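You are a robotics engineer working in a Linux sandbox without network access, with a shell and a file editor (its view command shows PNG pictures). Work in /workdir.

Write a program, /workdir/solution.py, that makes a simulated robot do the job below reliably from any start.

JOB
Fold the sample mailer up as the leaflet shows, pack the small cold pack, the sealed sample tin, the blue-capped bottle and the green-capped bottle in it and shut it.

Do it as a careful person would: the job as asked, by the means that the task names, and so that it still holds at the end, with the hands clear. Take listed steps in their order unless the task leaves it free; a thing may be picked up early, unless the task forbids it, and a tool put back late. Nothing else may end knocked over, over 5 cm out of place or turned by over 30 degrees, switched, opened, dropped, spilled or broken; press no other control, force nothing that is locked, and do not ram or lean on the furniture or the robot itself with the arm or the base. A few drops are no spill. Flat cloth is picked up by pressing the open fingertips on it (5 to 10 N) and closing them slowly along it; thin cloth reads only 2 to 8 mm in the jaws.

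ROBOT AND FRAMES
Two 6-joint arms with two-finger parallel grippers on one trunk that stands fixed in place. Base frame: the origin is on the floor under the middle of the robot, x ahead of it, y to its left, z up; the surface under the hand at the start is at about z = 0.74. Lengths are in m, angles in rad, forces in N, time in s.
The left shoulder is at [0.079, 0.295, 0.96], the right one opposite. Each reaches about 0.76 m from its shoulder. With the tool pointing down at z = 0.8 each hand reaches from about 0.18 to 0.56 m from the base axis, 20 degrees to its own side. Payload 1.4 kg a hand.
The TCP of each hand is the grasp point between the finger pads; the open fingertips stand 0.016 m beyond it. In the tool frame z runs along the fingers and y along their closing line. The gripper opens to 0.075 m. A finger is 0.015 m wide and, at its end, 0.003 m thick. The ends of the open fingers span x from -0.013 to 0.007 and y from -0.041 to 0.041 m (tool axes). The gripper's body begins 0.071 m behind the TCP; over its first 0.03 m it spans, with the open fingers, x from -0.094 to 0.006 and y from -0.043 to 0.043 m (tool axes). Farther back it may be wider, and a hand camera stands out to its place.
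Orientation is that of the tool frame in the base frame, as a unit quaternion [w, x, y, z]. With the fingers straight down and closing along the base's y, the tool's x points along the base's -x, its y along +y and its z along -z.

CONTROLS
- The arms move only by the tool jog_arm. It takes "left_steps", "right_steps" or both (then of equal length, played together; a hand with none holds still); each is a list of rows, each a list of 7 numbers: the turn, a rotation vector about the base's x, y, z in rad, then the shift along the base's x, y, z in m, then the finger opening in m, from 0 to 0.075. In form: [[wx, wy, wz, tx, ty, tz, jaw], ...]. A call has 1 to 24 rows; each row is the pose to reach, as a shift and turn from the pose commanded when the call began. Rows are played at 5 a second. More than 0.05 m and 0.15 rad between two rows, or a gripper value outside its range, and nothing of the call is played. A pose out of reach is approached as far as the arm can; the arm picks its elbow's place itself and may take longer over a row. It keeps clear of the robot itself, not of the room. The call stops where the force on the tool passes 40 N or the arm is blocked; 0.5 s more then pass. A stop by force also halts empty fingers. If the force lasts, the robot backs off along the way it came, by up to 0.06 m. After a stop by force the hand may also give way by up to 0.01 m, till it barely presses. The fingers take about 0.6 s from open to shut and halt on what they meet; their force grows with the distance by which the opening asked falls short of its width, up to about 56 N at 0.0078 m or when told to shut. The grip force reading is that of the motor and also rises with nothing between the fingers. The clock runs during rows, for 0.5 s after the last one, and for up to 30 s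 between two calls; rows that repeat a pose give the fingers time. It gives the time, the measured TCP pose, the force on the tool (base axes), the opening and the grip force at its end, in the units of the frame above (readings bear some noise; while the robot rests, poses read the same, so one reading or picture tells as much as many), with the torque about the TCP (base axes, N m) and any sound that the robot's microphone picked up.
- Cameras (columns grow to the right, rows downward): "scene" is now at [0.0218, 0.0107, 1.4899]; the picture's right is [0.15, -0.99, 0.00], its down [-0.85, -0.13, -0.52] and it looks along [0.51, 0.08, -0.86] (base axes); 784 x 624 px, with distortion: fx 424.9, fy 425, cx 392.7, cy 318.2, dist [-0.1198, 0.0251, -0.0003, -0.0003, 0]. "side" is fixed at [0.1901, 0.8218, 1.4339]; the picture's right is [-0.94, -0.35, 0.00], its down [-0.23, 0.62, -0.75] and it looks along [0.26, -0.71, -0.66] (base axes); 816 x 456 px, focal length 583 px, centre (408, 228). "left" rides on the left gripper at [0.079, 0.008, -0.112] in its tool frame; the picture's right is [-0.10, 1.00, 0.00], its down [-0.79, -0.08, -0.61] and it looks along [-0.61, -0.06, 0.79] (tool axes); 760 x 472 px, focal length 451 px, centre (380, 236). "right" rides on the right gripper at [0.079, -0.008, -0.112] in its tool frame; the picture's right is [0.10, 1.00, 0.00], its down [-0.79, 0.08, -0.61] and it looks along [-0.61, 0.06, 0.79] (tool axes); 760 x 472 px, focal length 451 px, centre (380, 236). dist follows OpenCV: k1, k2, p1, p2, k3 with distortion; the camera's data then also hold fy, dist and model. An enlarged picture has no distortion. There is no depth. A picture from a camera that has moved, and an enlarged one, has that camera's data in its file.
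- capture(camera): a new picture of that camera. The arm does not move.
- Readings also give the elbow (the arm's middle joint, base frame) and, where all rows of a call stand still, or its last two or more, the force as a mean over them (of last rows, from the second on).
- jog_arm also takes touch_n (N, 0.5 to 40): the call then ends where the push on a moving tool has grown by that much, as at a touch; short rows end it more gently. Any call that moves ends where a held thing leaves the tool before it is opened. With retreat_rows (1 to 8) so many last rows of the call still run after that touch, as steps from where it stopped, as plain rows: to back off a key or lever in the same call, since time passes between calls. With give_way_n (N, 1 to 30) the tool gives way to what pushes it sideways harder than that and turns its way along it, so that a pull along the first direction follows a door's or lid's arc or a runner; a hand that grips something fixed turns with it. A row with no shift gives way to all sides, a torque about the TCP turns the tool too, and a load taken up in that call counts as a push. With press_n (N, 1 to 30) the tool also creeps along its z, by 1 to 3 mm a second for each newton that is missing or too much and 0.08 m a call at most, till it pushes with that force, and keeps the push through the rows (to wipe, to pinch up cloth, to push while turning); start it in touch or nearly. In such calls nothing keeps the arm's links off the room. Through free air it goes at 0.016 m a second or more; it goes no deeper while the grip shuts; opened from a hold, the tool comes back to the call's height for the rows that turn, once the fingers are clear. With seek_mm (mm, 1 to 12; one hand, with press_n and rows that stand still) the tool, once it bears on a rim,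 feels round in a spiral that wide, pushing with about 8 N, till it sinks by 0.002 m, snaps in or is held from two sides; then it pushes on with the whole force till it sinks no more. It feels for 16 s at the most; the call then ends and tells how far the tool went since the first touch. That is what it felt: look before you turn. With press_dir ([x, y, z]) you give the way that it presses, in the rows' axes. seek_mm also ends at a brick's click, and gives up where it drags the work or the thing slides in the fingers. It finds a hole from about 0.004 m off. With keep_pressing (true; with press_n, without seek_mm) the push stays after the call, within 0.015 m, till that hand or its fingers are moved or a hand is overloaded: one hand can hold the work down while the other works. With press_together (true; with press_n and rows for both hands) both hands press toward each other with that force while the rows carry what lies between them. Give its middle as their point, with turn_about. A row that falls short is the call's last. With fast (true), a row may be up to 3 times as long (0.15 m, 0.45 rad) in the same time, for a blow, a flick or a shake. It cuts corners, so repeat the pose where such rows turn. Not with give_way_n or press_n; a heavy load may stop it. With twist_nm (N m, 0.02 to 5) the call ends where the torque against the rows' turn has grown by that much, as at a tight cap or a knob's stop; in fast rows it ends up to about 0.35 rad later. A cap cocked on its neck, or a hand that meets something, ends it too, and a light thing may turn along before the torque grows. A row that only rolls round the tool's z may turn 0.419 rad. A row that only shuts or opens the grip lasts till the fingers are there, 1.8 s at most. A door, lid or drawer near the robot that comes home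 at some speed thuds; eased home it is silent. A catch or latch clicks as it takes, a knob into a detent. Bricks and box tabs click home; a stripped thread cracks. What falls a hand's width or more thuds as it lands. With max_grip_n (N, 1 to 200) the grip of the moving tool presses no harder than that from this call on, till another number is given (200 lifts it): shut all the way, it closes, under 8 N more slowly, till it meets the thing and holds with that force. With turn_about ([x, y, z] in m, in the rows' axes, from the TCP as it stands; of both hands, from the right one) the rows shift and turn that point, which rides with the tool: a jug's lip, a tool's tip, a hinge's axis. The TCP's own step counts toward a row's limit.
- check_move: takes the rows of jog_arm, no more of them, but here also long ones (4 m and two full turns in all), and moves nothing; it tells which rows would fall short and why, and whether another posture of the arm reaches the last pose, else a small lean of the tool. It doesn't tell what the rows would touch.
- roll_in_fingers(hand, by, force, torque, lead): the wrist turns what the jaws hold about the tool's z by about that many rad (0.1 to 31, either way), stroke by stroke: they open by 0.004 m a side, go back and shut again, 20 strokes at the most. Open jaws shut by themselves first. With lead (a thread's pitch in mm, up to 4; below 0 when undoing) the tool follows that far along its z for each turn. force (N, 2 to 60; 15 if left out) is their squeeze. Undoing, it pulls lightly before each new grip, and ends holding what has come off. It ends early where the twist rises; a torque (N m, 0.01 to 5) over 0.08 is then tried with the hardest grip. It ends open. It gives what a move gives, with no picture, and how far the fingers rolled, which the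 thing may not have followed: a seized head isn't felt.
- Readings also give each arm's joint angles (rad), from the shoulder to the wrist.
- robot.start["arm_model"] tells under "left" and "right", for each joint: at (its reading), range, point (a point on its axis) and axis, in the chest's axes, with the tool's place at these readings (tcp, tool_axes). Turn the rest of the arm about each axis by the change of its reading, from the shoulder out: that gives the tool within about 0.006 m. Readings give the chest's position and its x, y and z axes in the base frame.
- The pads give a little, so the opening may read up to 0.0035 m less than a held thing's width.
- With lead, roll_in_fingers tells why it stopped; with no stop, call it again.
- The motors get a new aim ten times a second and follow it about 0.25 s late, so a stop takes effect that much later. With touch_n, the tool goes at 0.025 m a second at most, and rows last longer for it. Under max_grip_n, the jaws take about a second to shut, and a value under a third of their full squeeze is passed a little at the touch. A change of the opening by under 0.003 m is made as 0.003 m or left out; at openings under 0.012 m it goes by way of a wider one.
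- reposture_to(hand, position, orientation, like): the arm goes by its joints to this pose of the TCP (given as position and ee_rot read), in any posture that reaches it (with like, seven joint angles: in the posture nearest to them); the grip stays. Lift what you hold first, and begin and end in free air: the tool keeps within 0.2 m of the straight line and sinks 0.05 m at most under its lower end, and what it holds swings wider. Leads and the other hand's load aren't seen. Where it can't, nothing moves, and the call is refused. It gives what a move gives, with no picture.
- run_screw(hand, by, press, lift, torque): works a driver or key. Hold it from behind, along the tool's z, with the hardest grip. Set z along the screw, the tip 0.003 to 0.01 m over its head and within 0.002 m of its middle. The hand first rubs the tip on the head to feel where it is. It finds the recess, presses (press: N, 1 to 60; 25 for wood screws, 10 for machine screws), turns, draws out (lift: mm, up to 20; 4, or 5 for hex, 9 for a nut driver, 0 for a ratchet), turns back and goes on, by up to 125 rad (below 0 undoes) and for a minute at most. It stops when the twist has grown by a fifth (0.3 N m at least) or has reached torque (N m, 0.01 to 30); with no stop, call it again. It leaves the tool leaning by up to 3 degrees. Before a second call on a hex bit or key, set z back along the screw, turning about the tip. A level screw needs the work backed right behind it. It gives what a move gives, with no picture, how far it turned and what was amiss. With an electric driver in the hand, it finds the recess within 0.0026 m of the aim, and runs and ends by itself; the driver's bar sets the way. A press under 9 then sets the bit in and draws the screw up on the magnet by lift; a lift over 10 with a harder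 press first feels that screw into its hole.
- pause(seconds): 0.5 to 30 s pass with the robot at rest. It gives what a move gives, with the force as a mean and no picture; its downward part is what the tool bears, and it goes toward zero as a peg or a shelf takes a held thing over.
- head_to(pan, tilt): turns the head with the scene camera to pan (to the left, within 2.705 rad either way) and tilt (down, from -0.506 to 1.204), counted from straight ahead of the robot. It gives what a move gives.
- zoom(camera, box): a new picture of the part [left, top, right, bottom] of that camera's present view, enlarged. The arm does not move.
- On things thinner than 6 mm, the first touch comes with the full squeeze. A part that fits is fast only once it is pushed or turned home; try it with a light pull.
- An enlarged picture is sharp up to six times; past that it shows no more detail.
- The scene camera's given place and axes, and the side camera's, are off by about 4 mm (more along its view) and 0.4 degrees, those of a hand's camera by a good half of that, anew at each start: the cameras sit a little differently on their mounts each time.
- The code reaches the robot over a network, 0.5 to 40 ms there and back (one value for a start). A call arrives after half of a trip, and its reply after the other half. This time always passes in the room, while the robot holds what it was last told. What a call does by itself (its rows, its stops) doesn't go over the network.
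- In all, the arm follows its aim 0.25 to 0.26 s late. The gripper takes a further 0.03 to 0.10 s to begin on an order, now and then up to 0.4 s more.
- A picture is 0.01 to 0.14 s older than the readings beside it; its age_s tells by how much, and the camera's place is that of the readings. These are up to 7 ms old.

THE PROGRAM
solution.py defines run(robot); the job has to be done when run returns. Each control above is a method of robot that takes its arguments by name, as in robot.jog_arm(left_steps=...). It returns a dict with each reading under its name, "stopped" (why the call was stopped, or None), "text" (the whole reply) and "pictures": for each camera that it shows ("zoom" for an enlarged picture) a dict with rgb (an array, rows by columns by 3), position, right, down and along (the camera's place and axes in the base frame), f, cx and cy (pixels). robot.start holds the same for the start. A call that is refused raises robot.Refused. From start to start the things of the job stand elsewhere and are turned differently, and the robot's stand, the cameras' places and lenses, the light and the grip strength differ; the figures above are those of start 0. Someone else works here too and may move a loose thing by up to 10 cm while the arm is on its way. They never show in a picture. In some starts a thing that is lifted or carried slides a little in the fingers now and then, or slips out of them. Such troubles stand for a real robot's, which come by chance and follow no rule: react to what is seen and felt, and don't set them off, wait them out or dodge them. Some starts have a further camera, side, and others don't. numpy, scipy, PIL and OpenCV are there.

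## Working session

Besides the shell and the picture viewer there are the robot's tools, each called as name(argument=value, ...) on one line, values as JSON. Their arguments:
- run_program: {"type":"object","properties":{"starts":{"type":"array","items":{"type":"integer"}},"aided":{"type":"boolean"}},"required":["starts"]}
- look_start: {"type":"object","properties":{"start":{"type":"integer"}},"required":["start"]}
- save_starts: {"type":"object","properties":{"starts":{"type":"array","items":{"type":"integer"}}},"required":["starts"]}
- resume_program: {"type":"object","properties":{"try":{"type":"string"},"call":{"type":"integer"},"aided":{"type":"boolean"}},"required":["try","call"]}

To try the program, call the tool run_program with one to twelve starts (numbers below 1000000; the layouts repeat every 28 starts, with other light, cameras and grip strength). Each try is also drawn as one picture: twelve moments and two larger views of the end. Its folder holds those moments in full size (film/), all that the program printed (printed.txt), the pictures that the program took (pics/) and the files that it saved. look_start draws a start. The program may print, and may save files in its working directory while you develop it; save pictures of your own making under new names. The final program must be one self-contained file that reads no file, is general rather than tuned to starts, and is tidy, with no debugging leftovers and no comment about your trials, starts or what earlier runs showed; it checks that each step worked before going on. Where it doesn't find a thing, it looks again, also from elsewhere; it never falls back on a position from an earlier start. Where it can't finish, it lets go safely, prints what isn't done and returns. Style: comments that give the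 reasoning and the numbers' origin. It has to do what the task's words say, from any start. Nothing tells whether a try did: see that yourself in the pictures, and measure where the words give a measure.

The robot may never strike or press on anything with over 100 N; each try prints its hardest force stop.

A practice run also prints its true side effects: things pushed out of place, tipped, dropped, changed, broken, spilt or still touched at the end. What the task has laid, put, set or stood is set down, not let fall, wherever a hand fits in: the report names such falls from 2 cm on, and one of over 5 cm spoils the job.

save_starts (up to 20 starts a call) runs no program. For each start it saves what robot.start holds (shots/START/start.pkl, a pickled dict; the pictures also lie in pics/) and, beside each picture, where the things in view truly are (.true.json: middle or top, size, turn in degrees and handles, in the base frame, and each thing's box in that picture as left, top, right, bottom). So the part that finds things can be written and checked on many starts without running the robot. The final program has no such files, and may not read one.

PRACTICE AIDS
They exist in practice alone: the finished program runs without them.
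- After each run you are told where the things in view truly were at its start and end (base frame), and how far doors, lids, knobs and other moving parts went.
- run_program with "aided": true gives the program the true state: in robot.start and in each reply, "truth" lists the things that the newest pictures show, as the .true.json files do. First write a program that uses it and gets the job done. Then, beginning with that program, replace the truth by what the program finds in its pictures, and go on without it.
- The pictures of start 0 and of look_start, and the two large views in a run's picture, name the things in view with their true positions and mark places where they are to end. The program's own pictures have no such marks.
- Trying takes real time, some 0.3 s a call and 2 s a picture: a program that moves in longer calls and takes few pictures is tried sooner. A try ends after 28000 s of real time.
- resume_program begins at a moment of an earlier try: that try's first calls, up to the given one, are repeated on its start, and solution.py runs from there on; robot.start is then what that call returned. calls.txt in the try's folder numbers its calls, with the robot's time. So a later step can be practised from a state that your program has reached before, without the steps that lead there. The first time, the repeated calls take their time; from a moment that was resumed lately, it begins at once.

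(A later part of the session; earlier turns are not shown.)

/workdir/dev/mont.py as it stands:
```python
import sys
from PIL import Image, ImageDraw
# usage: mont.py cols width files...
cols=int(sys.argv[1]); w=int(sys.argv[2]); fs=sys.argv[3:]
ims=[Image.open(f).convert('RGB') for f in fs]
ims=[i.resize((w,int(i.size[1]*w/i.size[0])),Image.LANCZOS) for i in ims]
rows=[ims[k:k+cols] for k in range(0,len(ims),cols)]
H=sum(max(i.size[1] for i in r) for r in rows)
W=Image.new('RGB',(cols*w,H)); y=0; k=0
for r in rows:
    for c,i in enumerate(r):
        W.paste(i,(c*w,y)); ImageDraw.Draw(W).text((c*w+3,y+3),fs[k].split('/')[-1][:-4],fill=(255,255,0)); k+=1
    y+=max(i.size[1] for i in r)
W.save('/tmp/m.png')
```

run_program(starts=[6,8,13,2,9,12], aided=true)

```text
start 6: the program ran to its end; ended at 936 s after 513 calls; force stops 0; side effects: ml box front is still touched; picture: runs/069_start6/film.png
truly, at the start (base frame, m): sample mailer middle [0.485, -0.007, 0.741], turned 90.0 degrees; small cold pack middle [0.334, -0.455, 0.749], turned 20.0 degrees; sample mailer inside top [0.481, -0.007, 0.743], turned 90.0 degrees; sealed sample tin middle [0.367, -0.276, 0.751], turned 4.0 degrees; blue-capped bottle middle [0.342, 0.286, 0.753], turned 143.0 degrees; green-capped bottle middle [0.276, 0.156, 0.753], turned -105.0 degrees; sample mailer right lid wing middle [0.313, 0.108, 0.741], turned to 0.0 degrees (shut 90.0, open 0.0); sample mailer right back ear middle [0.399, 0.117, 0.741], turned to 0.0 degrees (shut 90.0, open 0.0); sample mailer left lid wing middle [0.315, -0.124, 0.741], turned to 0.0 degrees (shut 90.0, open 0.0); sample mailer lid middle [0.314, -0.008, 0.741], turned to -0.0 degrees (shut 90.0, open 0.0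); sample mailer left back ear middle [0.401, -0.131, 0.741], turned to 0.0 degrees (shut 90.0, open 0.0); sample mailer back wall middle [0.399, -0.007, 0.741], turned to -0.0 degrees (shut 90.0, open 0.0); sample mailer tuck flap middle [0.233, -0.009, 0.741], turned to -0.0 degrees (shut 90.0, open 0.0); sample mailer left inner wall middle [0.487, -0.214, 0.741], turned to 0.0 degrees (shut 90.0, open 0.0); sample mailer left wall top middle [0.487, -0.178, 0.741], turned to 0.0 degrees (shut 90.0, open 0.0); sample mailer left outer wall middle [0.486, -0.143, 0.741], turned to -0.0 degrees (shut 90.0, open 0.0)
truly, at the end (base frame, m): sample mailer middle [0.431, -0.011, 0.742], turned -89.0 degrees; small cold pack middle [0.334, -0.455, 0.749], turned 20.0 degrees; sample mailer inside top [0.435, -0.011, 0.743], turned -89.0 degrees; sealed sample tin middle [0.424, -0.426, 0.751], turned -21.0 degrees; blue-capped bottle middle [0.585, 0.288, 0.753], turned 180.0 degrees; green-capped bottle middle [0.583, 0.383, 0.753], turned 11.0 degrees; sample mailer left front ear middle [0.4, 0.089, 0.773], turned to 89.5 degrees (shut 90.0, open 0.0); sample mailer front wall middle [0.377, -0.011, 0.774], turned to 88.8 degrees (shut 90.0, open 0.0); sample mailer left wall top middle [0.43, 0.09, 0.807], turned to 89.7 degrees (shut 90.0, open 0.0); sample mailer left inner wall middle [0.43, 0.086, 0.775], turned to 89.7 degrees (shut 90.0, open 0.0); sample mailer left outer wall middle [0.43, 0.093, 0.774], turned to 89.6 degrees (shut 90.0, open 0.0); sample mailer left back ear middle [0.46, 0.09, 0.773], turned to 89.5 degrees (shut 90.0, open 0.0); sample mailer back wall middle [0.485, -0.01, 0.775], turned to 91.2 degrees (shut 90.0, open 0.0); sample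 mailer lid middle [0.501, -0.01, 0.857], turned to -20.3 degrees (shut 90.0, open 0.0); sample mailer left lid wing middle [0.499, 0.106, 0.857], turned to 0.1 degrees (shut 90.0, open 0.0); sample mailer right front ear middle [0.391, -0.131, 0.773], turned to 33.2 degrees (shut 90.0, open 0.0)
truly, parts that move: sample mailer right lid wing turns from 90 (shut) to 0 (open) degrees: 0 at the start, -6.3 to 0.4 on the way, -0.8 at the end; sample mailer right back ear turns from 90 (shut) to 0 (open) degrees: 0 at the start, -75.3 to 146.9 on the way, 87.4 at the end; sample mailer left lid wing turns from 90 (shut) to 0 (open) degrees: 0 at the start, 0 to 0.2 on the way, 0.1 at the end; sample mailer lid turns from 90 (shut) to 0 (open) degrees: -0 at the start, -45.1 to 12 on the way, -20.3 at the end; sample mailer left back ear turns from 90 (shut) to 0 (open) degrees: 0 at the start, -75.3 to 145.9 on the way, 89.5 at the end; sample mailer back wall turns from 90 (shut) to 0 (open) degrees: -0 at the start, -0.1 to 160.2 on the way, 91.2 at the end; sample mailer tuck flap turns from 90 (shut) to 0 (open) degrees: -0 at the start, -0 to 57.5 on the way, 25.5 at the end; sample mailer left inner wall turns from 90 (shut) to 0 (open) degrees: 0 at the start, 0 to 106.4 on the way, 89.7 at the end
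FAILED the right side wall does not lock

start 8: the program ran to its end; ended at 124 s after 91 calls; force stops 0; side effects: none; picture: runs/069_start8/film.png
truly, at the start (base frame, m): sample mailer middle [0.461, 0.104, 0.741], turned -92.0 degrees; small cold pack middle [0.652, -0.218, 0.749], turned 175.0 degrees; sample mailer inside top [0.465, 0.103, 0.743], turned -92.0 degrees; sealed sample tin middle [0.456, -0.261, 0.751], turned 123.0 degrees; blue-capped bottle middle [0.618, 0.433, 0.753], turned 19.0 degrees; green-capped bottle middle [0.472, 0.456, 0.753], turned -164.0 degrees; sample mailer left front ear middle [0.379, 0.23, 0.741], turned to -0.0 degrees (shut 90.0, open 0.0); sample mailer front wall middle [0.375, 0.106, 0.741], turned to -0.0 degrees (shut 90.0, open 0.0); sample mailer left outer wall middle [0.465, 0.239, 0.741], turned to -0.0 degrees (shut 90.0, open 0.0); sample mailer left wall top middle [0.466, 0.275, 0.741], turned to 0.0 degrees (shut 90.0, open 0.0); sample mailer left inner wall middle [0.467, 0.311, 0.741], turned to 0.0 degrees (shut 90.0, open 0.0); sample mailer left back ear middle [0.549, 0.225, 0.741], turned to 0.0 degrees (shut 90.0, open 0.0); sample mailer right front ear middle [0.372, -0.018, 0.741], turned to -0.0 degrees (shut 90.0, open 0.0); sample mailer back wall middle [0.547, 0.101, 0.741], turned to -0.0 degrees (shut 90.0, open 0.0); sample mailer right outer wall middle [0.457, -0.032, 0.741], turned to -0.0 degrees (shut 90.0, open 0.0); sample mailer left lid wing middle [0.635, 0.215, 0.741], turned to 0.0 degrees (shut 90.0, open 0.0)
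truly, at the end (base frame, m): sample mailer middle [0.461, 0.104, 0.741], turned -92.0 degrees; small cold pack middle [0.597, -0.407, 0.771], turned 169.0 degrees; sample mailer inside top [0.465, 0.103, 0.743], turned -92.0 degrees; sealed sample tin middle [0.59, -0.406, 0.751], turned 106.0 degrees; blue-capped bottle middle [0.618, 0.433, 0.753], turned 19.0 degrees; green-capped bottle middle [0.472, 0.456, 0.753], turned -164.0 degrees; sample mailer left inner wall middle [0.467, 0.311, 0.741], turned to 0.0 degrees (shut 90.0, open 0.0); sample mailer left front ear middle [0.379, 0.23, 0.741], turned to -0.0 degrees (shut 90.0, open 0.0); sample mailer left wall top middle [0.466, 0.275, 0.741], turned to 0.0 degrees (shut 90.0, open 0.0); sample mailer left outer wall middle [0.465, 0.239, 0.741], turned to -0.0 degrees (shut 90.0, open 0.0); sample mailer left back ear middle [0.549, 0.225, 0.741], turned to 0.0 degrees (shut 90.0, open 0.0); sample mailer front wall middle [0.375, 0.106, 0.741], turned to -0.0 degrees (shut 90.0, open 0.0)
truly, parts that move: sample mailer left front ear turns from 90 (shut) to 0 (open) degrees: -0 at the start, -0 to -0 on the way, -0 at the end; sample mailer front wall turns from 90 (shut) to 0 (open) degrees: -0 at the start, -0 to -0 on the way, -0 at the end; sample mailer left outer wall turns from 90 (shut) to 0 (open) degrees: -0 at the start, -0 to -0 on the way, -0 at the end; sample mailer left wall top turns from 90 (shut) to 0 (open) degrees: 0 at the start, 0 to 0 on the way, 0 at the end; sample mailer left inner wall turns from 90 (shut) to 0 (open) degrees: 0 at the start, 0 to 0 on the way, 0 at the end; sample mailer left back ear turns from 90 (shut) to 0 (open) degrees: 0 at the start, 0 to 0 on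 the way, 0 at the end; sample mailer right front ear turns from 90 (shut) to 0 (open) degrees: -0 at the start, -0 to -0 on the way, -0 at the end; sample mailer back wall turns from 90 (shut) to 0 (open) degrees: -0 at the start, -0 to -0 on the way, -0 at the end
FAILED the tin is out of reach

start 13: the program ran to its end; ended at 191 s after 131 calls; force stops 0; side effects: none; picture: runs/069_start13/film.png
truly, at the start (base frame, m): sample mailer middle [0.316, -0.072, 0.741], turned -43.0 degrees; small cold pack middle [0.347, -0.351, 0.749], turned 126.0 degrees; sample mailer inside top [0.319, -0.069, 0.743], turned -43.0 degrees; sealed sample tin middle [0.453, -0.367, 0.751], turned 7.0 degrees; blue-capped bottle middle [0.252, 0.169, 0.753], turned -158.0 degrees; green-capped bottle middle [0.285, 0.329, 0.753], turned -34.0 degrees; sample mailer right front ear middle [0.348, -0.219, 0.741], turned to -0.0 degrees (shut 90.0, open 0.0); sample mailer right outer wall middle [0.416, -0.165, 0.741], turned to -0.0 degrees (shut 90.0, open 0.0); sample mailer left back ear middle [0.284, 0.075, 0.741], turned to 0.0 degrees (shut 90.0, open 0.0); sample mailer right wall top middle [0.442, -0.189, 0.741], turned to 0.0 degrees (shut 90.0, open 0.0); sample mailer front wall middle [0.257, -0.135, 0.741], turned to 0.0 degrees (shut 90.0, open 0.0); sample mailer left outer wall middle [0.217, 0.021, 0.741], turned to -0.0 degrees (shut 90.0, open 0.0); sample mailer right inner wall middle [0.467, -0.214, 0.741], turned to 0.0 degrees (shut 90.0, open 0.0); sample mailer left wall top middle [0.191, 0.046, 0.741], turned to -0.0 degrees (shut 90.0, open 0.0); sample mailer left inner wall middle [0.165, 0.07, 0.741], turned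 to -0.0 degrees (shut 90.0, open 0.0); sample mailer left lid wing middle [0.349, 0.132, 0.741], turned to 0.0 degrees (shut 90.0, open 0.0)
truly, at the end (base frame, m): sample mailer middle [0.325, -0.061, 0.742], turned -29.0 degrees; small cold pack middle [0.272, -0.304, 0.749], turned 134.0 degrees; sample mailer inside top [0.327, -0.057, 0.743], turned -29.0 degrees; sealed sample tin middle [0.454, -0.436, 0.751], turned -3.0 degrees; blue-capped bottle middle [0.345, 0.376, 0.753], turned -163.0 degrees; green-capped bottle middle [0.285, 0.329, 0.753], turned -34.0 degrees; sample mailer right front ear middle [0.393, -0.195, 0.742], turned to 0.1 degrees (shut 90.0, open 0.0); sample mailer left lid wing middle [0.307, 0.145, 0.742], turned to 0.1 degrees (shut 90.0, open 0.0); sample mailer tuck flap middle [0.447, 0.161, 0.741], turned to -0.0 degrees (shut 90.0, open 0.0); sample mailer front wall middle [0.284, -0.136, 0.741], turned to 0.0 degrees (shut 90.0, open 0.0)
truly, parts that move: sample mailer right front ear turns from 90 (shut) to 0 (open) degrees: -0 at the start, -0 to 0.1 on the way, 0.1 at the end; sample mailer right outer wall turns from 90 (shut) to 0 (open) degrees: -0 at the start, -0 to -0 on the way, 0 at the end; sample mailer left back ear turns from 90 (shut) to 0 (open) degrees: 0 at the start, 0 to 0 on the way, 0 at the end; sample mailer right wall top turns from 90 (shut) to 0 (open) degrees: 0 at the start, 0 to 0 on the way, 0 at the end; sample mailer front wall turns from 90 (shut) to 0 (open) degrees: 0 at the start, 0 to 0 on the way, 0 at the end; sample mailer left outer wall turns from 90 (shut) to 0 (open) degrees: -0 at the start, -0 to -0 on the way, -0 at the end; sample mailer right inner wall turns from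 90 (shut) to 0 (open) degrees: 0 at the start, 0 to 0 on the way, 0 at the end; sample mailer left wall top turns from 90 (shut) to 0 (open) degrees: -0 at the start, -0 to -0 on the way, -0 at the end
FAILED no hold on the blank

start 2: the program ran to its end; ended at 267 s after 162 calls; force stops 0; side effects: none; picture: runs/069_start2/film.png
truly, at the start (base frame, m): sample mailer middle [0.458, -0.065, 0.741], turned -96.0 degrees; small cold pack middle [0.618, -0.412, 0.749], turned 100.0 degrees; sample mailer inside top [0.462, -0.065, 0.743], turned -96.0 degrees; sealed sample tin middle [0.406, -0.503, 0.751], turned 153.0 degrees; blue-capped bottle middle [0.686, 0.111, 0.753], turned -26.0 degrees; green-capped bottle middle [0.55, 0.234, 0.753], turned 36.0 degrees; sample mailer right front ear middle [0.36, -0.179, 0.741], turned to -0.0 degrees (shut 90.0, open 0.0); sample mailer right inner wall middle [0.436, -0.271, 0.741], turned to 0.0 degrees (shut 90.0, open 0.0); sample mailer right wall top middle [0.44, -0.236, 0.741], turned to 0.0 degrees (shut 90.0, open 0.0); sample mailer right outer wall middle [0.444, -0.2, 0.741], turned to -0.0 degrees (shut 90.0, open 0.0); sample mailer front wall middle [0.372, -0.056, 0.741], turned to 0.0 degrees (shut 90.0, open 0.0); sample mailer right back ear middle [0.53, -0.197, 0.741], turned to 0.0 degrees (shut 90.0, open 0.0); sample mailer left inner wall middle [0.48, 0.141, 0.741], turned to 0.0 degrees (shut 90.0, open 0.0); sample mailer back wall middle [0.544, -0.074, 0.741], turned to -0.0 degrees (shut 90.0, open 0.0); sample mailer right lid wing middle [0.616, -0.198, 0.741], turned to 0.0 degrees (shut 90.0, open 0.0); sample mailer left front ear middle [0.386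, 0.067, 0.741], turned to -0.0 degrees (shut 90.0, open 0.0)
truly, at the end (base frame, m): sample mailer middle [0.458, -0.065, 0.741], turned -96.0 degrees; small cold pack middle [0.618, -0.412, 0.749], turned 100.0 degrees; sample mailer inside top [0.462, -0.065, 0.743], turned -96.0 degrees; sealed sample tin middle [0.406, -0.503, 0.751], turned 153.0 degrees; blue-capped bottle middle [0.686, 0.111, 0.753], turned -26.0 degrees; green-capped bottle middle [0.592, 0.282, 0.753], turned -2.0 degrees; sample mailer right inner wall middle [0.436, -0.271, 0.741], turned to 0.0 degrees (shut 90.0, open 0.0); sample mailer right wall top middle [0.44, -0.236, 0.741], turned to 0.0 degrees (shut 90.0, open 0.0); sample mailer right front ear middle [0.36, -0.179, 0.741], turned to -0.0 degrees (shut 90.0, open 0.0); sample mailer right outer wall middle [0.444, -0.2, 0.741], turned to -0.0 degrees (shut 90.0, open 0.0); sample mailer right back ear middle [0.53, -0.197, 0.741], turned to 0.0 degrees (shut 90.0, open 0.0); sample mailer left inner wall middle [0.48, 0.141, 0.741], turned to 0.0 degrees (shut 90.0, open 0.0)
truly, parts that move: sample mailer right front ear turns from 90 (shut) to 0 (open) degrees: -0 at the start, -0 to -0 on the way, -0 at the end; sample mailer right inner wall turns from 90 (shut) to 0 (open) degrees: 0 at the start, 0 to 0 on the way, 0 at the end; sample mailer right wall top turns from 90 (shut) to 0 (open) degrees: 0 at the start, 0 to 0 on the way, 0 at the end; sample mailer right outer wall turns from 90 (shut) to 0 (open) degrees: -0 at the start, -0 to -0 on the way, -0 at the end; sample mailer front wall turns from 90 (shut) to 0 (open) degrees: 0 at the start, 0 to 0 on the way, 0 at the end; sample mailer right back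 ear turns from 90 (shut) to 0 (open) degrees: 0 at the start, 0 to 0 on the way, 0 at the end; sample mailer left inner wall turns from 90 (shut) to 0 (open) degrees: 0 at the start, 0 to 0 on the way, 0 at the end; sample mailer back wall turns from 90 (shut) to 0 (open) degrees: -0 at the start, -0 to -0 on the way, -0 at the end
FAILED there is no room to fold the mailer

start 9: the program ran to its end; ended at 1088 s after 603 calls; force stops 0; side effects: ml box front is still touched; picture: runs/069_start9/film.png
truly, at the start (base frame, m): sample mailer middle [0.362, 0.05, 0.741], turned -59.0 degrees; small cold pack middle [0.354, -0.321, 0.749], turned 74.0 degrees; sample mailer inside top [0.366, 0.053, 0.743], turned -59.0 degrees; sealed sample tin middle [0.588, -0.134, 0.751], turned -29.0 degrees; blue-capped bottle middle [0.67, 0.309, 0.753], turned 173.0 degrees; green-capped bottle middle [0.424, 0.39, 0.753], turned 119.0 degrees; sample mailer left back ear middle [0.371, 0.2, 0.741], turned to 0.0 degrees (shut 90.0, open 0.0); sample mailer left outer wall middle [0.292, 0.167, 0.741], turned to -0.0 degrees (shut 90.0, open 0.0); sample mailer left wall top middle [0.273, 0.197, 0.741], turned to -0.0 degrees (shut 90.0, open 0.0); sample mailer right front ear middle [0.354, -0.1, 0.741], turned to -0.0 degrees (shut 90.0, open 0.0); sample mailer back wall middle [0.436, 0.096, 0.741], turned to -0.0 degrees (shut 90.0, open 0.0); sample mailer left lid wing middle [0.449, 0.239, 0.741], turned to 0.0 degrees (shut 90.0, open 0.0); sample mailer left inner wall middle [0.255, 0.227, 0.741], turned to 0.0 degrees (shut 90.0, open 0.0); sample mailer front wall middle [0.289, 0.006, 0.741], turned to 0.0 degrees (shut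 90.0, open 0.0); sample mailer left front ear middle [0.225, 0.112, 0.741], turned to -0.0 degrees (shut 90.0, open 0.0); sample mailer right outer wall middle [0.433, -0.066, 0.741], turned to -0.0 degrees (shut 90.0, open 0.0)
truly, at the end (base frame, m): sample mailer middle [0.425, 0.006, 0.742], turned -89.0 degrees; small cold pack middle [0.579, -0.315, 0.749], turned -2.0 degrees; sample mailer inside top [0.429, 0.006, 0.744], turned -89.0 degrees; sealed sample tin middle [0.589, -0.404, 0.751], turned -57.0 degrees; blue-capped bottle middle [0.591, 0.319, 0.753], turned -178.0 degrees; green-capped bottle middle [0.421, 0.451, 0.753], turned -157.0 degrees; sample mailer left front ear middle [0.392, 0.106, 0.773], turned to 89.5 degrees (shut 90.0, open 0.0); sample mailer front wall middle [0.37, 0.005, 0.774], turned to 89.7 degrees (shut 90.0, open 0.0); sample mailer left wall top middle [0.422, 0.107, 0.807], turned to 87.7 degrees (shut 90.0, open 0.0); sample mailer left inner wall middle [0.423, 0.103, 0.775], turned to 91.6 degrees (shut 90.0, open 0.0); sample mailer left outer wall middle [0.423, 0.11, 0.775], turned to 89.6 degrees (shut 90.0, open 0.0); sample mailer left back ear middle [0.452, 0.107, 0.773], turned to 89.5 degrees (shut 90.0, open 0.0); sample mailer back wall middle [0.478, 0.007, 0.775], turned to 90.6 degrees (shut 90.0, open 0.0); sample mailer left lid wing middle [0.494, 0.123, 0.857], turned to 0.1 degrees (shut 90.0, open 0.0); sample mailer lid middle [0.495, 0.007, 0.857], turned to -21.5 degrees (shut 90.0, open 0.0); sample mailer right front ear middle [0.394, -0.103, 0.773], turned to 68.7 degrees (shut 90.0, open 0.0)
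truly, parts that move: sample mailer left back ear turns from 90 (shut) to 0 (open) degrees: 0 at the start, -75.5 to 148.9 on the way, 89.5 at the end; sample mailer left outer wall turns from 90 (shut) to 0 (open) degrees: -0 at the start, -0 to 90.4 on the way, 89.6 at the end; sample mailer left wall top turns from 90 (shut) to 0 (open) degrees: -0 at the start, -0.1 to 99.6 on the way, 87.7 at the end; sample mailer right front ear turns from 90 (shut) to 0 (open) degrees: -0 at the start, -76.3 to 143.4 on the way, 68.7 at the end; sample mailer back wall turns from 90 (shut) to 0 (open) degrees: -0 at the start, -0.1 to 160.3 on the way, 90.6 at the end; sample mailer left lid wing turns from 90 (shut) to 0 (open) degrees: 0 at the start, 0 to 0.2 on the way, 0.1 at the end; sample mailer left inner wall turns from 90 (shut) to 0 (open) degrees: 0 at the start, -0.1 to 108.4 on the way, 91.6 at the end; sample mailer front wall turns from 90 (shut) to 0 (open) degrees: 0 at the start, 0 to 160.5 on the way, 89.7 at the end
FAILED the right side wall does not lock

start 12: the program ran to its end; ended at 226 s after 152 calls; force stops 0; side effects: none; picture: runs/069_start12/film.png
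truly, at the start (base frame, m): sample mailer middle [0.338, 0.014, 0.742], turned -93.0 degrees; small cold pack middle [0.366, -0.478, 0.749], turned 7.0 degrees; sample mailer inside top [0.342, 0.014, 0.743], turned -93.0 degrees; sealed sample tin middle [0.403, -0.196, 0.751], turned -104.0 degrees; blue-capped bottle middle [0.513, 0.269, 0.753], turned -22.0 degrees; green-capped bottle middle [0.329, 0.329, 0.753], turned -68.0 degrees; sample mailer left wall top middle [0.345, 0.186, 0.742], turned to 0.0 degrees (shut 90.0, open 0.0); sample mailer left outer wall middle [0.344, 0.15, 0.742], turned to -0.0 degrees (shut 90.0, open 0.0); sample mailer right inner wall middle [0.328, -0.193, 0.742], turned to 0.0 degrees (shut 90.0, open 0.0); sample mailer left inner wall middle [0.347, 0.221, 0.742], turned to 0.0 degrees (shut 90.0, open 0.0); sample mailer right wall top middle [0.33, -0.158, 0.742], turned to -0.0 degrees (shut 90.0, open 0.0); sample mailer left back ear middle [0.428, 0.134, 0.741], turned to 0.0 degrees (shut 90.0, open 0.0); sample mailer right outer wall middle [0.332, -0.122, 0.742], turned to 0.0 degrees (shut 90.0, open 0.0); sample mailer right back ear middle [0.417, -0.114, 0.741], turned to 0.0 degrees (shut 90.0, open 0.0); sample mailer left front ear middle [0.258, 0.141, 0.742], turned to 0.0 degrees (shut 90.0, open 0.0); sample mailer left lid wing middle [0.514, 0.122, 0.742], turned to 0.0 degrees (shut 90.0, open 0.0)
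truly, at the end (base frame, m): sample mailer middle [0.296, 0.017, 0.742], turned -34.0 degrees; small cold pack middle [0.366, -0.478, 0.749], turned 7.0 degrees; sample mailer inside top [0.299, 0.02, 0.743], turned -34.0 degrees; sealed sample tin middle [0.448, -0.424, 0.751], turned -139.0 degrees; blue-capped bottle middle [0.356, 0.309, 0.753], turned 2.0 degrees; green-capped bottle middle [0.346, 0.365, 0.753], turned 13.0 degrees; sample mailer left lid wing middle [0.296, 0.223, 0.742], turned to 0.2 degrees (shut 90.0, open 0.0); sample mailer tuck flap middle [0.437, 0.226, 0.742], turned to 0.0 degrees (shut 90.0, open 0.0); sample mailer left back ear middle [0.241, 0.156, 0.742], turned to 0.2 degrees (shut 90.0, open 0.0); sample mailer lid middle [0.392, 0.159, 0.742], turned to -0.0 degrees (shut 90.0, open 0.0); sample mailer right front ear middle [0.352, -0.123, 0.742], turned to 0.1 degrees (shut 90.0, open 0.0)
truly, parts that move: sample mailer left wall top turns from 90 (shut) to 0 (open) degrees: 0 at the start, 0 to 0 on the way, 0 at the end; sample mailer left outer wall turns from 90 (shut) to 0 (open) degrees: -0 at the start, -0 to -0 on the way, -0 at the end; sample mailer right inner wall turns from 90 (shut) to 0 (open) degrees: 0 at the start, 0 to 0 on the way, 0 at the end; sample mailer left inner wall turns from 90 (shut) to 0 (open) degrees: 0 at the start, 0 to 0 on the way, 0 at the end; sample mailer right wall top turns from 90 (shut) to 0 (open) degrees: -0 at the start, -0 to -0 on the way, 0 at the end; sample mailer left back ear turns from 90 (shut) to 0 (open) degrees: 0 at the start, -0.1 to 0.2 on the way, 0.2 at the end; sample mailer right outer wall turns from 90 (shut) to 0 (open) degrees: 0 at the start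, 0 to 0 on the way, 0 at the end; sample mailer right back ear turns from 90 (shut) to 0 (open) degrees: 0 at the start, 0 to 0.4 on the way, 0.4 at the end
FAILED no hold on the blank
```

```bash
ls -d /workdir/runs/* | tail -6
```

```text
/workdir/runs/069_start12
/workdir/runs/069_start13
/workdir/runs/069_start2
/workdir/runs/069_start6
/workdir/runs/069_start8
/workdir/runs/069_start9
```

```bash
cd /workdir; cat > dev/lg.sh <<'E'
#!/bin/bash
# lg.sh run start from [to]
f=/workdir/runs/$1_start$2/log.txt; [ -f $f ] || f=$(ls /workdir/runs/$1_start$2/*/log.txt)
sed -n "/== $3/,/== ${4:-zzz}/p" $f | grep -v "^sight\|CHECKP" | sed 's/np.float64//g; s/-capped bottle//; s/array//g; s/\([0-9]\.[0-9][0-9][0-9]\)[0-9]*/\1/g; s/\([0-9][0-9]\)\.[0-9]\+/\1/g' | tr -s ' ' | cut -c1-${W:-200}
E
chmod +x dev/lg.sh; ls runs/069_start8 | head -30; for s in 8 2; do echo "#### $s"; dev/lg.sh 069 $s make_room | head -40; done
```

```text
calls.txt
film
film.png
log.txt
look_01.pkl
look_02.pkl
look_03.pkl
look_04.pkl
look_05.pkl
pics
printed.txt
solution.py
state_cal_left.pkl
state_cal_right.pkl
state_survey.pkl
#### 8
== make_room
 grasp green 17 197 22 0
 grasp blue 20 20 30 0
 grasp tin 6 0 22 0
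 found tin [ 0.875 -0.5 0. ] 0.0 0.945
 grasp tin 6 0 22 0
 picked 0.048 [-3.252 -0.109 -1.961]
aside tin [ 0.595 -0.402 0.748] 0.002
LOOK t96 [0.468 0.108] -1.4 q0.94 err [7 4] 0.6 | 
 grasp green 18 198 22 0
 grasp blue 20 20 30 0
 grasp cold pack -6 -6 38 0
 found cold pack [2.125 0. 0. ] -6.0 0.844
 grasp cold pack -6 -6 38 0
 picked 0.049 [-0.795 -1.648 -0.116]
aside cold pack [ 0.595 -0.402 0.747] 0.002
LOOK t124 [0.468 0.109] -1.4 q0.94 err [7 5] 0.6 | 
 grasp green 18 198 22 0
 grasp blue 19 20 30 0
 grasp cold pack -10 170 30 0
FAILED the tin is out of reach
#### 2
== make_room
 grasp tin -31 0 22 0
 grasp cold pack -71 99 30 8.0
 grasp green 35 35 22 0
 found green [-0.125 0.75 0. ] 36 0.642
 grasp green 36 36 22 0
 picked 0.025 [ 3.305 -0.567 4.770]
aside green [0.597 0.28 0.749 ] 0.005
LOOK t99 [ 0.457 -0.068] -6.2 q0.96 err [-1 -3] -0.2 | 
 grasp tin -31 0 22 0
 grasp cold pack -71 99 30 8.0
 grasp green 0 0 22 0
 grasp blue -26 334 46 0
RETREAT
LOOK t119 [ 0.457 -0.068] -6.2 q0.96 err [-1 -3] -0.2 | 
 grasp tin -31 0 22 0
 grasp cold pack -71 99 30 8.0
 grasp green 0 0 22 0
 grasp blue -25 335 46 0
RETREAT
LOOK t137 [ 0.457 -0.068] -6.2 q0.96 err [-1 -3] -0.2 | 
 grasp tin -31 0 22 0
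 grasp cold pack -71 99 30 8.0
 grasp green -1 -2 22 0
 grasp blue -26 334 46 0
RETREAT
LOOK t156 [ 0.457 -0.068] -6.2 q0.96 err [-1 -3] -0.2 | 
 grasp tin -31 0 22 0
 grasp cold pack -71 99 30 8.0
 grasp green 0 0 22 0
 grasp blue -25 335 46 0
RETREAT
LOOK t174 [ 0.457 -0.068] -6.2 q0.95 err [-1 -3] -0.2 | 
 grasp tin -31 0 22 0
 grasp cold pack -71 99 30 8.0
 grasp green -1 -2 22 0
 grasp blue -25 335 46 0
RETREAT
LOOK t192 [ 0.457 -0.068] -6.2 q0.96 err [-1 -3] -0.2 | 
 grasp tin -31 0 22 0
```

```bash
cd /workdir; for s in 13 12; do echo "#### $s"; dev/lg.sh 069 $s make_room | grep -v "grasp"; done
```

```text
#### 13
== make_room
 found tin [ 0.625 -0.125 0. ] 0.0 0.859
 picked 0.048 [-0.918 -0.422 -2.273]
aside tin [ 0.46 -0.425 0.748] 0.005
LOOK t94 [ 0.322 -0.06 ] 47 q0.98 err [ 6 12] 0.0 | 
 found cold pack [ 1. -0.375 0. ] 126 0.887
 picked 0.049 [-1.416 -1.306 -2.236]
 reply: stopped in row 2 (right hand): the held thing left the tool; the commanded pose is now the measured one
 stopped: [(([-0.12, 0.21, 2.35, 0.31, 1.85, 0.82]), ([ 1. , -0.3, 0.3]))]
RETREAT
LOOK t118 [ 0.322 -0.06 ] 47 q0.98 err [ 6 12] 0.0 | 
 found cold pack [-0.375 0.75 0. ] 134 0.896
 picked 0.0 [ 1.546 -0.118 1.501]
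RETREAT
LOOK t142 [ 0.323 -0.06 ] 47 q0.98 err [ 7 12] 0.0 | 
 found blue [-1.125 -1.625 0. ] 202 0.712
 picked 0.025 [ 0.580 0.732 -0.738]
aside blue [0.347 0.39 0.749 ] -0.017
LOOK t169 [ 0.322 -0.059] 47 q0.98 err [ 6 13] 0.0 | 
 miss left 0.026 [-0.37 0.3 1.53 1.48 1.74 -0.38]
 miss left 0.016 [-0.55 0.21 1.61 1.31 1.56 -0.55]
== turn_blank
LOOK t174 [ 0.322 -0.06 ] 47 q0.98 err [ 6 12] 0.0 | 
drag (0.3, [[250, 55, 2], [87, -122, 2]], ([0. , 0.007]), (0.215))
 dragged [(([ 3.8, -1.9, 6.3]), ([-12, 8.311, 2.838])), (([-2.2, -3.4, 5.4]), ([ 6.844 , 16, 3.838 ]))]
 dragged [(([0.2, 1.6, 9.7]), ([-12 , 5.682, 1.834])), (([2.5, 1.5, 1.1]), ([ 9.052, 13 , 5.697]))]
LOOK t191 [ 0.332 -0.049] 61 q0.99 err [ 7 12] 0.4 | 
FAILED no hold on the blank
#### 12
== make_room
 found green [-1.375 -0.75 0. ] 291 0.598
 picked 0.025 [-0.140 1.768 -0.913 ]
aside green [0.355 0.367 0.749 ] -0.025
LOOK t97 [0.34 0.014] -2.8 q0.95 err [2 0] 0.2 | 
 miss left 0.02 [-0.44 0.33 1.49 1.48 1.72 -0.36]
 miss left 0.01 [-0.63 0.21 1.61 1.27 1.52 -0.55]
 miss right 0.021 [-0.41 0.33 1.49 1.48 1.77 -0.4 ]
 miss right 0.01 [-0.6 0.2 1.61 1.27 1.58 -0.59]
 found blue [ 2.625 -2.5 0. ] 336 0.663
 picked 0.025 [-0.729 0.474 -0.789]
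aside blue [0.365 0.312 0.749 ] -0.035
LOOK t137 [0.34 0.014] -2.8 q0.95 err [2 0] 0.2 | 
 miss left 0.02 [-0.44 0.33 1.49 1.48 1.72 -0.36]
 miss left 0.01 [-0.63 0.21 1.61 1.27 1.52 -0.55]
 miss right 0.021 [-0.41 0.33 1.49 1.48 1.77 -0.4 ]
 miss right 0.01 [-0.6 0.2 1.61 1.27 1.58 -0.59]
 found tin [-2. -0.5 0. ] 0.0 0.944
 picked 0.048 [-1.765 -1.315 -1.919 ]
aside tin [ 0.445 -0.425 0.748] 0.005
LOOK t176 [0.34 0.014] -2.9 q0.96 err [3 0] 0.1 | 
 miss left 0.02 [-0.44 0.33 1.49 1.48 1.72 -0.36]
 miss left 0.01 [-0.63 0.21 1.61 1.27 1.52 -0.55]
 miss right 0.021 [-0.41 0.33 1.49 1.48 1.77 -0.4 ]
 miss right 0.01 [-0.6 0.2 1.61 1.27 1.58 -0.59]
== turn_blank
LOOK t191 [0.34 0.014] -2.9 q0.96 err [3 0] 0.1 | 
drag (0.6, [[175, 115, 2], [87, -55, 2]], ([0. , 0.000]), (0.145))
 dragged [(([4.6, 1.3, 7.1]), ([-4.321, 2.126, 1.408])), (([-2.2, -2.6, 3. ]), ([ 0.248, 21, 3.322 ]))]
 dragged [(([ 1.6, 3.1, 12. ]), ([-4.183, 1.439, 0.528])), (([ 1.7, 3.1, -0.3]), ([ 3.040, 14 , 5.495]))]
LOOK t209 [0.31 0.045] 32 q0.98 err [2 0] 0.1 | 
drag (0.6, [[250, 55, 2], [87, -55, 2]], ([0. , 0.005]), (0.163))
 dragged [(([ 5.1, -0.4, 7.5]), ([-4.046, -0.316, 3.281])), (([-2. , -1.1, 2.3]), ([ 1.725, 18 , 3.405]))]
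 dragged [(([ 1.9, -0.3, 11]), ([-4.57 , 1.459, 2.153])), (([1.6, 4.2, 1.4]), ([ 4.003, 13 , 5.698]))]
LOOK t226 [0.299 0.016] 56 q0.98 err [ 3 -1] -0.0 | 
FAILED no hold on the blank
```

```bash
cd /workdir; grep "^table" runs/069_*/log.txt; ls runs/069_start8/pics | tr '\n' ' '; echo; ls runs/069_start2/pics | head -40 | tr '\n' ' '
```

```text
runs/069_start12/log.txt:table 0.19250000000000003 (np.float64(-0.6025000000000008), np.float64(0.39749999999997787)) 0.5000000000000003
runs/069_start13/log.txt:table 0.19500000000000003 (np.float64(-0.5825000000000012), np.float64(0.4149999999999775)) 0.5000000000000003
runs/069_start2/log.txt:table 0.3300000000000002 (np.float64(-0.6050000000000008), np.float64(0.3949999999999779)) 0.7875000000000006
runs/069_start6/log.txt:table 0.23000000000000007 (np.float64(-0.545000000000002), np.float64(0.4574999999999766)) 0.6825000000000004
runs/069_start8/log.txt:table 0.3875000000000002 (np.float64(-0.44500000000000417), np.float64(0.5549999999999745)) 0.8400000000000006
runs/069_start9/log.txt:table 0.23250000000000007 (np.float64(-0.45000000000000406), np.float64(0.5499999999999746)) 0.6825000000000004
000_left.json 000_left.png 000_right.json 000_right.png 000_scene.json 000_scene.png 000_side.json 000_side.png 003_scene.json 003_scene.png 004_zoom.json 004_zoom.png 005_zoom.json 005_zoom.png 006_zoom.json 006_zoom.png 009_left.json 009_left.png 013_left.json 013_left.png 016_left.json 016_left.png 020_left.json 020_left.png 023_left.json 023_left.png 027_left.json 027_left.png 031_left.json 031_left.png 033_zoom.json 033_zoom.png 037_right.json 037_right.png 040_right.json 040_right.png 044_right.json 044_right.png 047_right.json 047_right.png 051_right.json 051_right.png 055_right.json 055_right.png 059_right.json 059_right.png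 061_zoom.json 061_zoom.png 062_zoom.json 062_zoom.png 066_right.json 066_right.png 086_zoom.json 086_zoom.png 087_zoom.json 087_zoom.png 091_right.json 091_right.png 108_zoom.json 108_zoom.png 109_zoom.json 109_zoom.png 
000_left.json 000_left.png 000_right.json 000_right.png 000_scene.json 000_scene.png 000_side.json 000_side.png 003_scene.json 003_scene.png 004_zoom.json 004_zoom.png 005_zoom.json 005_zoom.png 006_zoom.json 006_zoom.png 010_left.json 010_left.png 013_left.json 013_left.png 017_left.json 017_left.png 020_left.json 020_left.png 024_left.json 024_left.png 028_left.json 028_left.png 032_left.json 032_left.png 034_zoom.json 034_zoom.png 038_right.json 038_right.png 041_right.json 041_right.png 045_right.json 045_right.png 048_right.json 048_right.png 
```

```bash
cd /workdir; python3 dev/mont.py 2 700 runs/069_start8/pics/087_zoom.png $(ls runs/069_start2/pics/*_left.png | tail -1) $(ls runs/069_start12/pics/*_zoom.png | sed -n 1p) $(ls runs/069_start12/pics/*_zoom.png | tail -3 | head -1)
```

```text
(no output)
```

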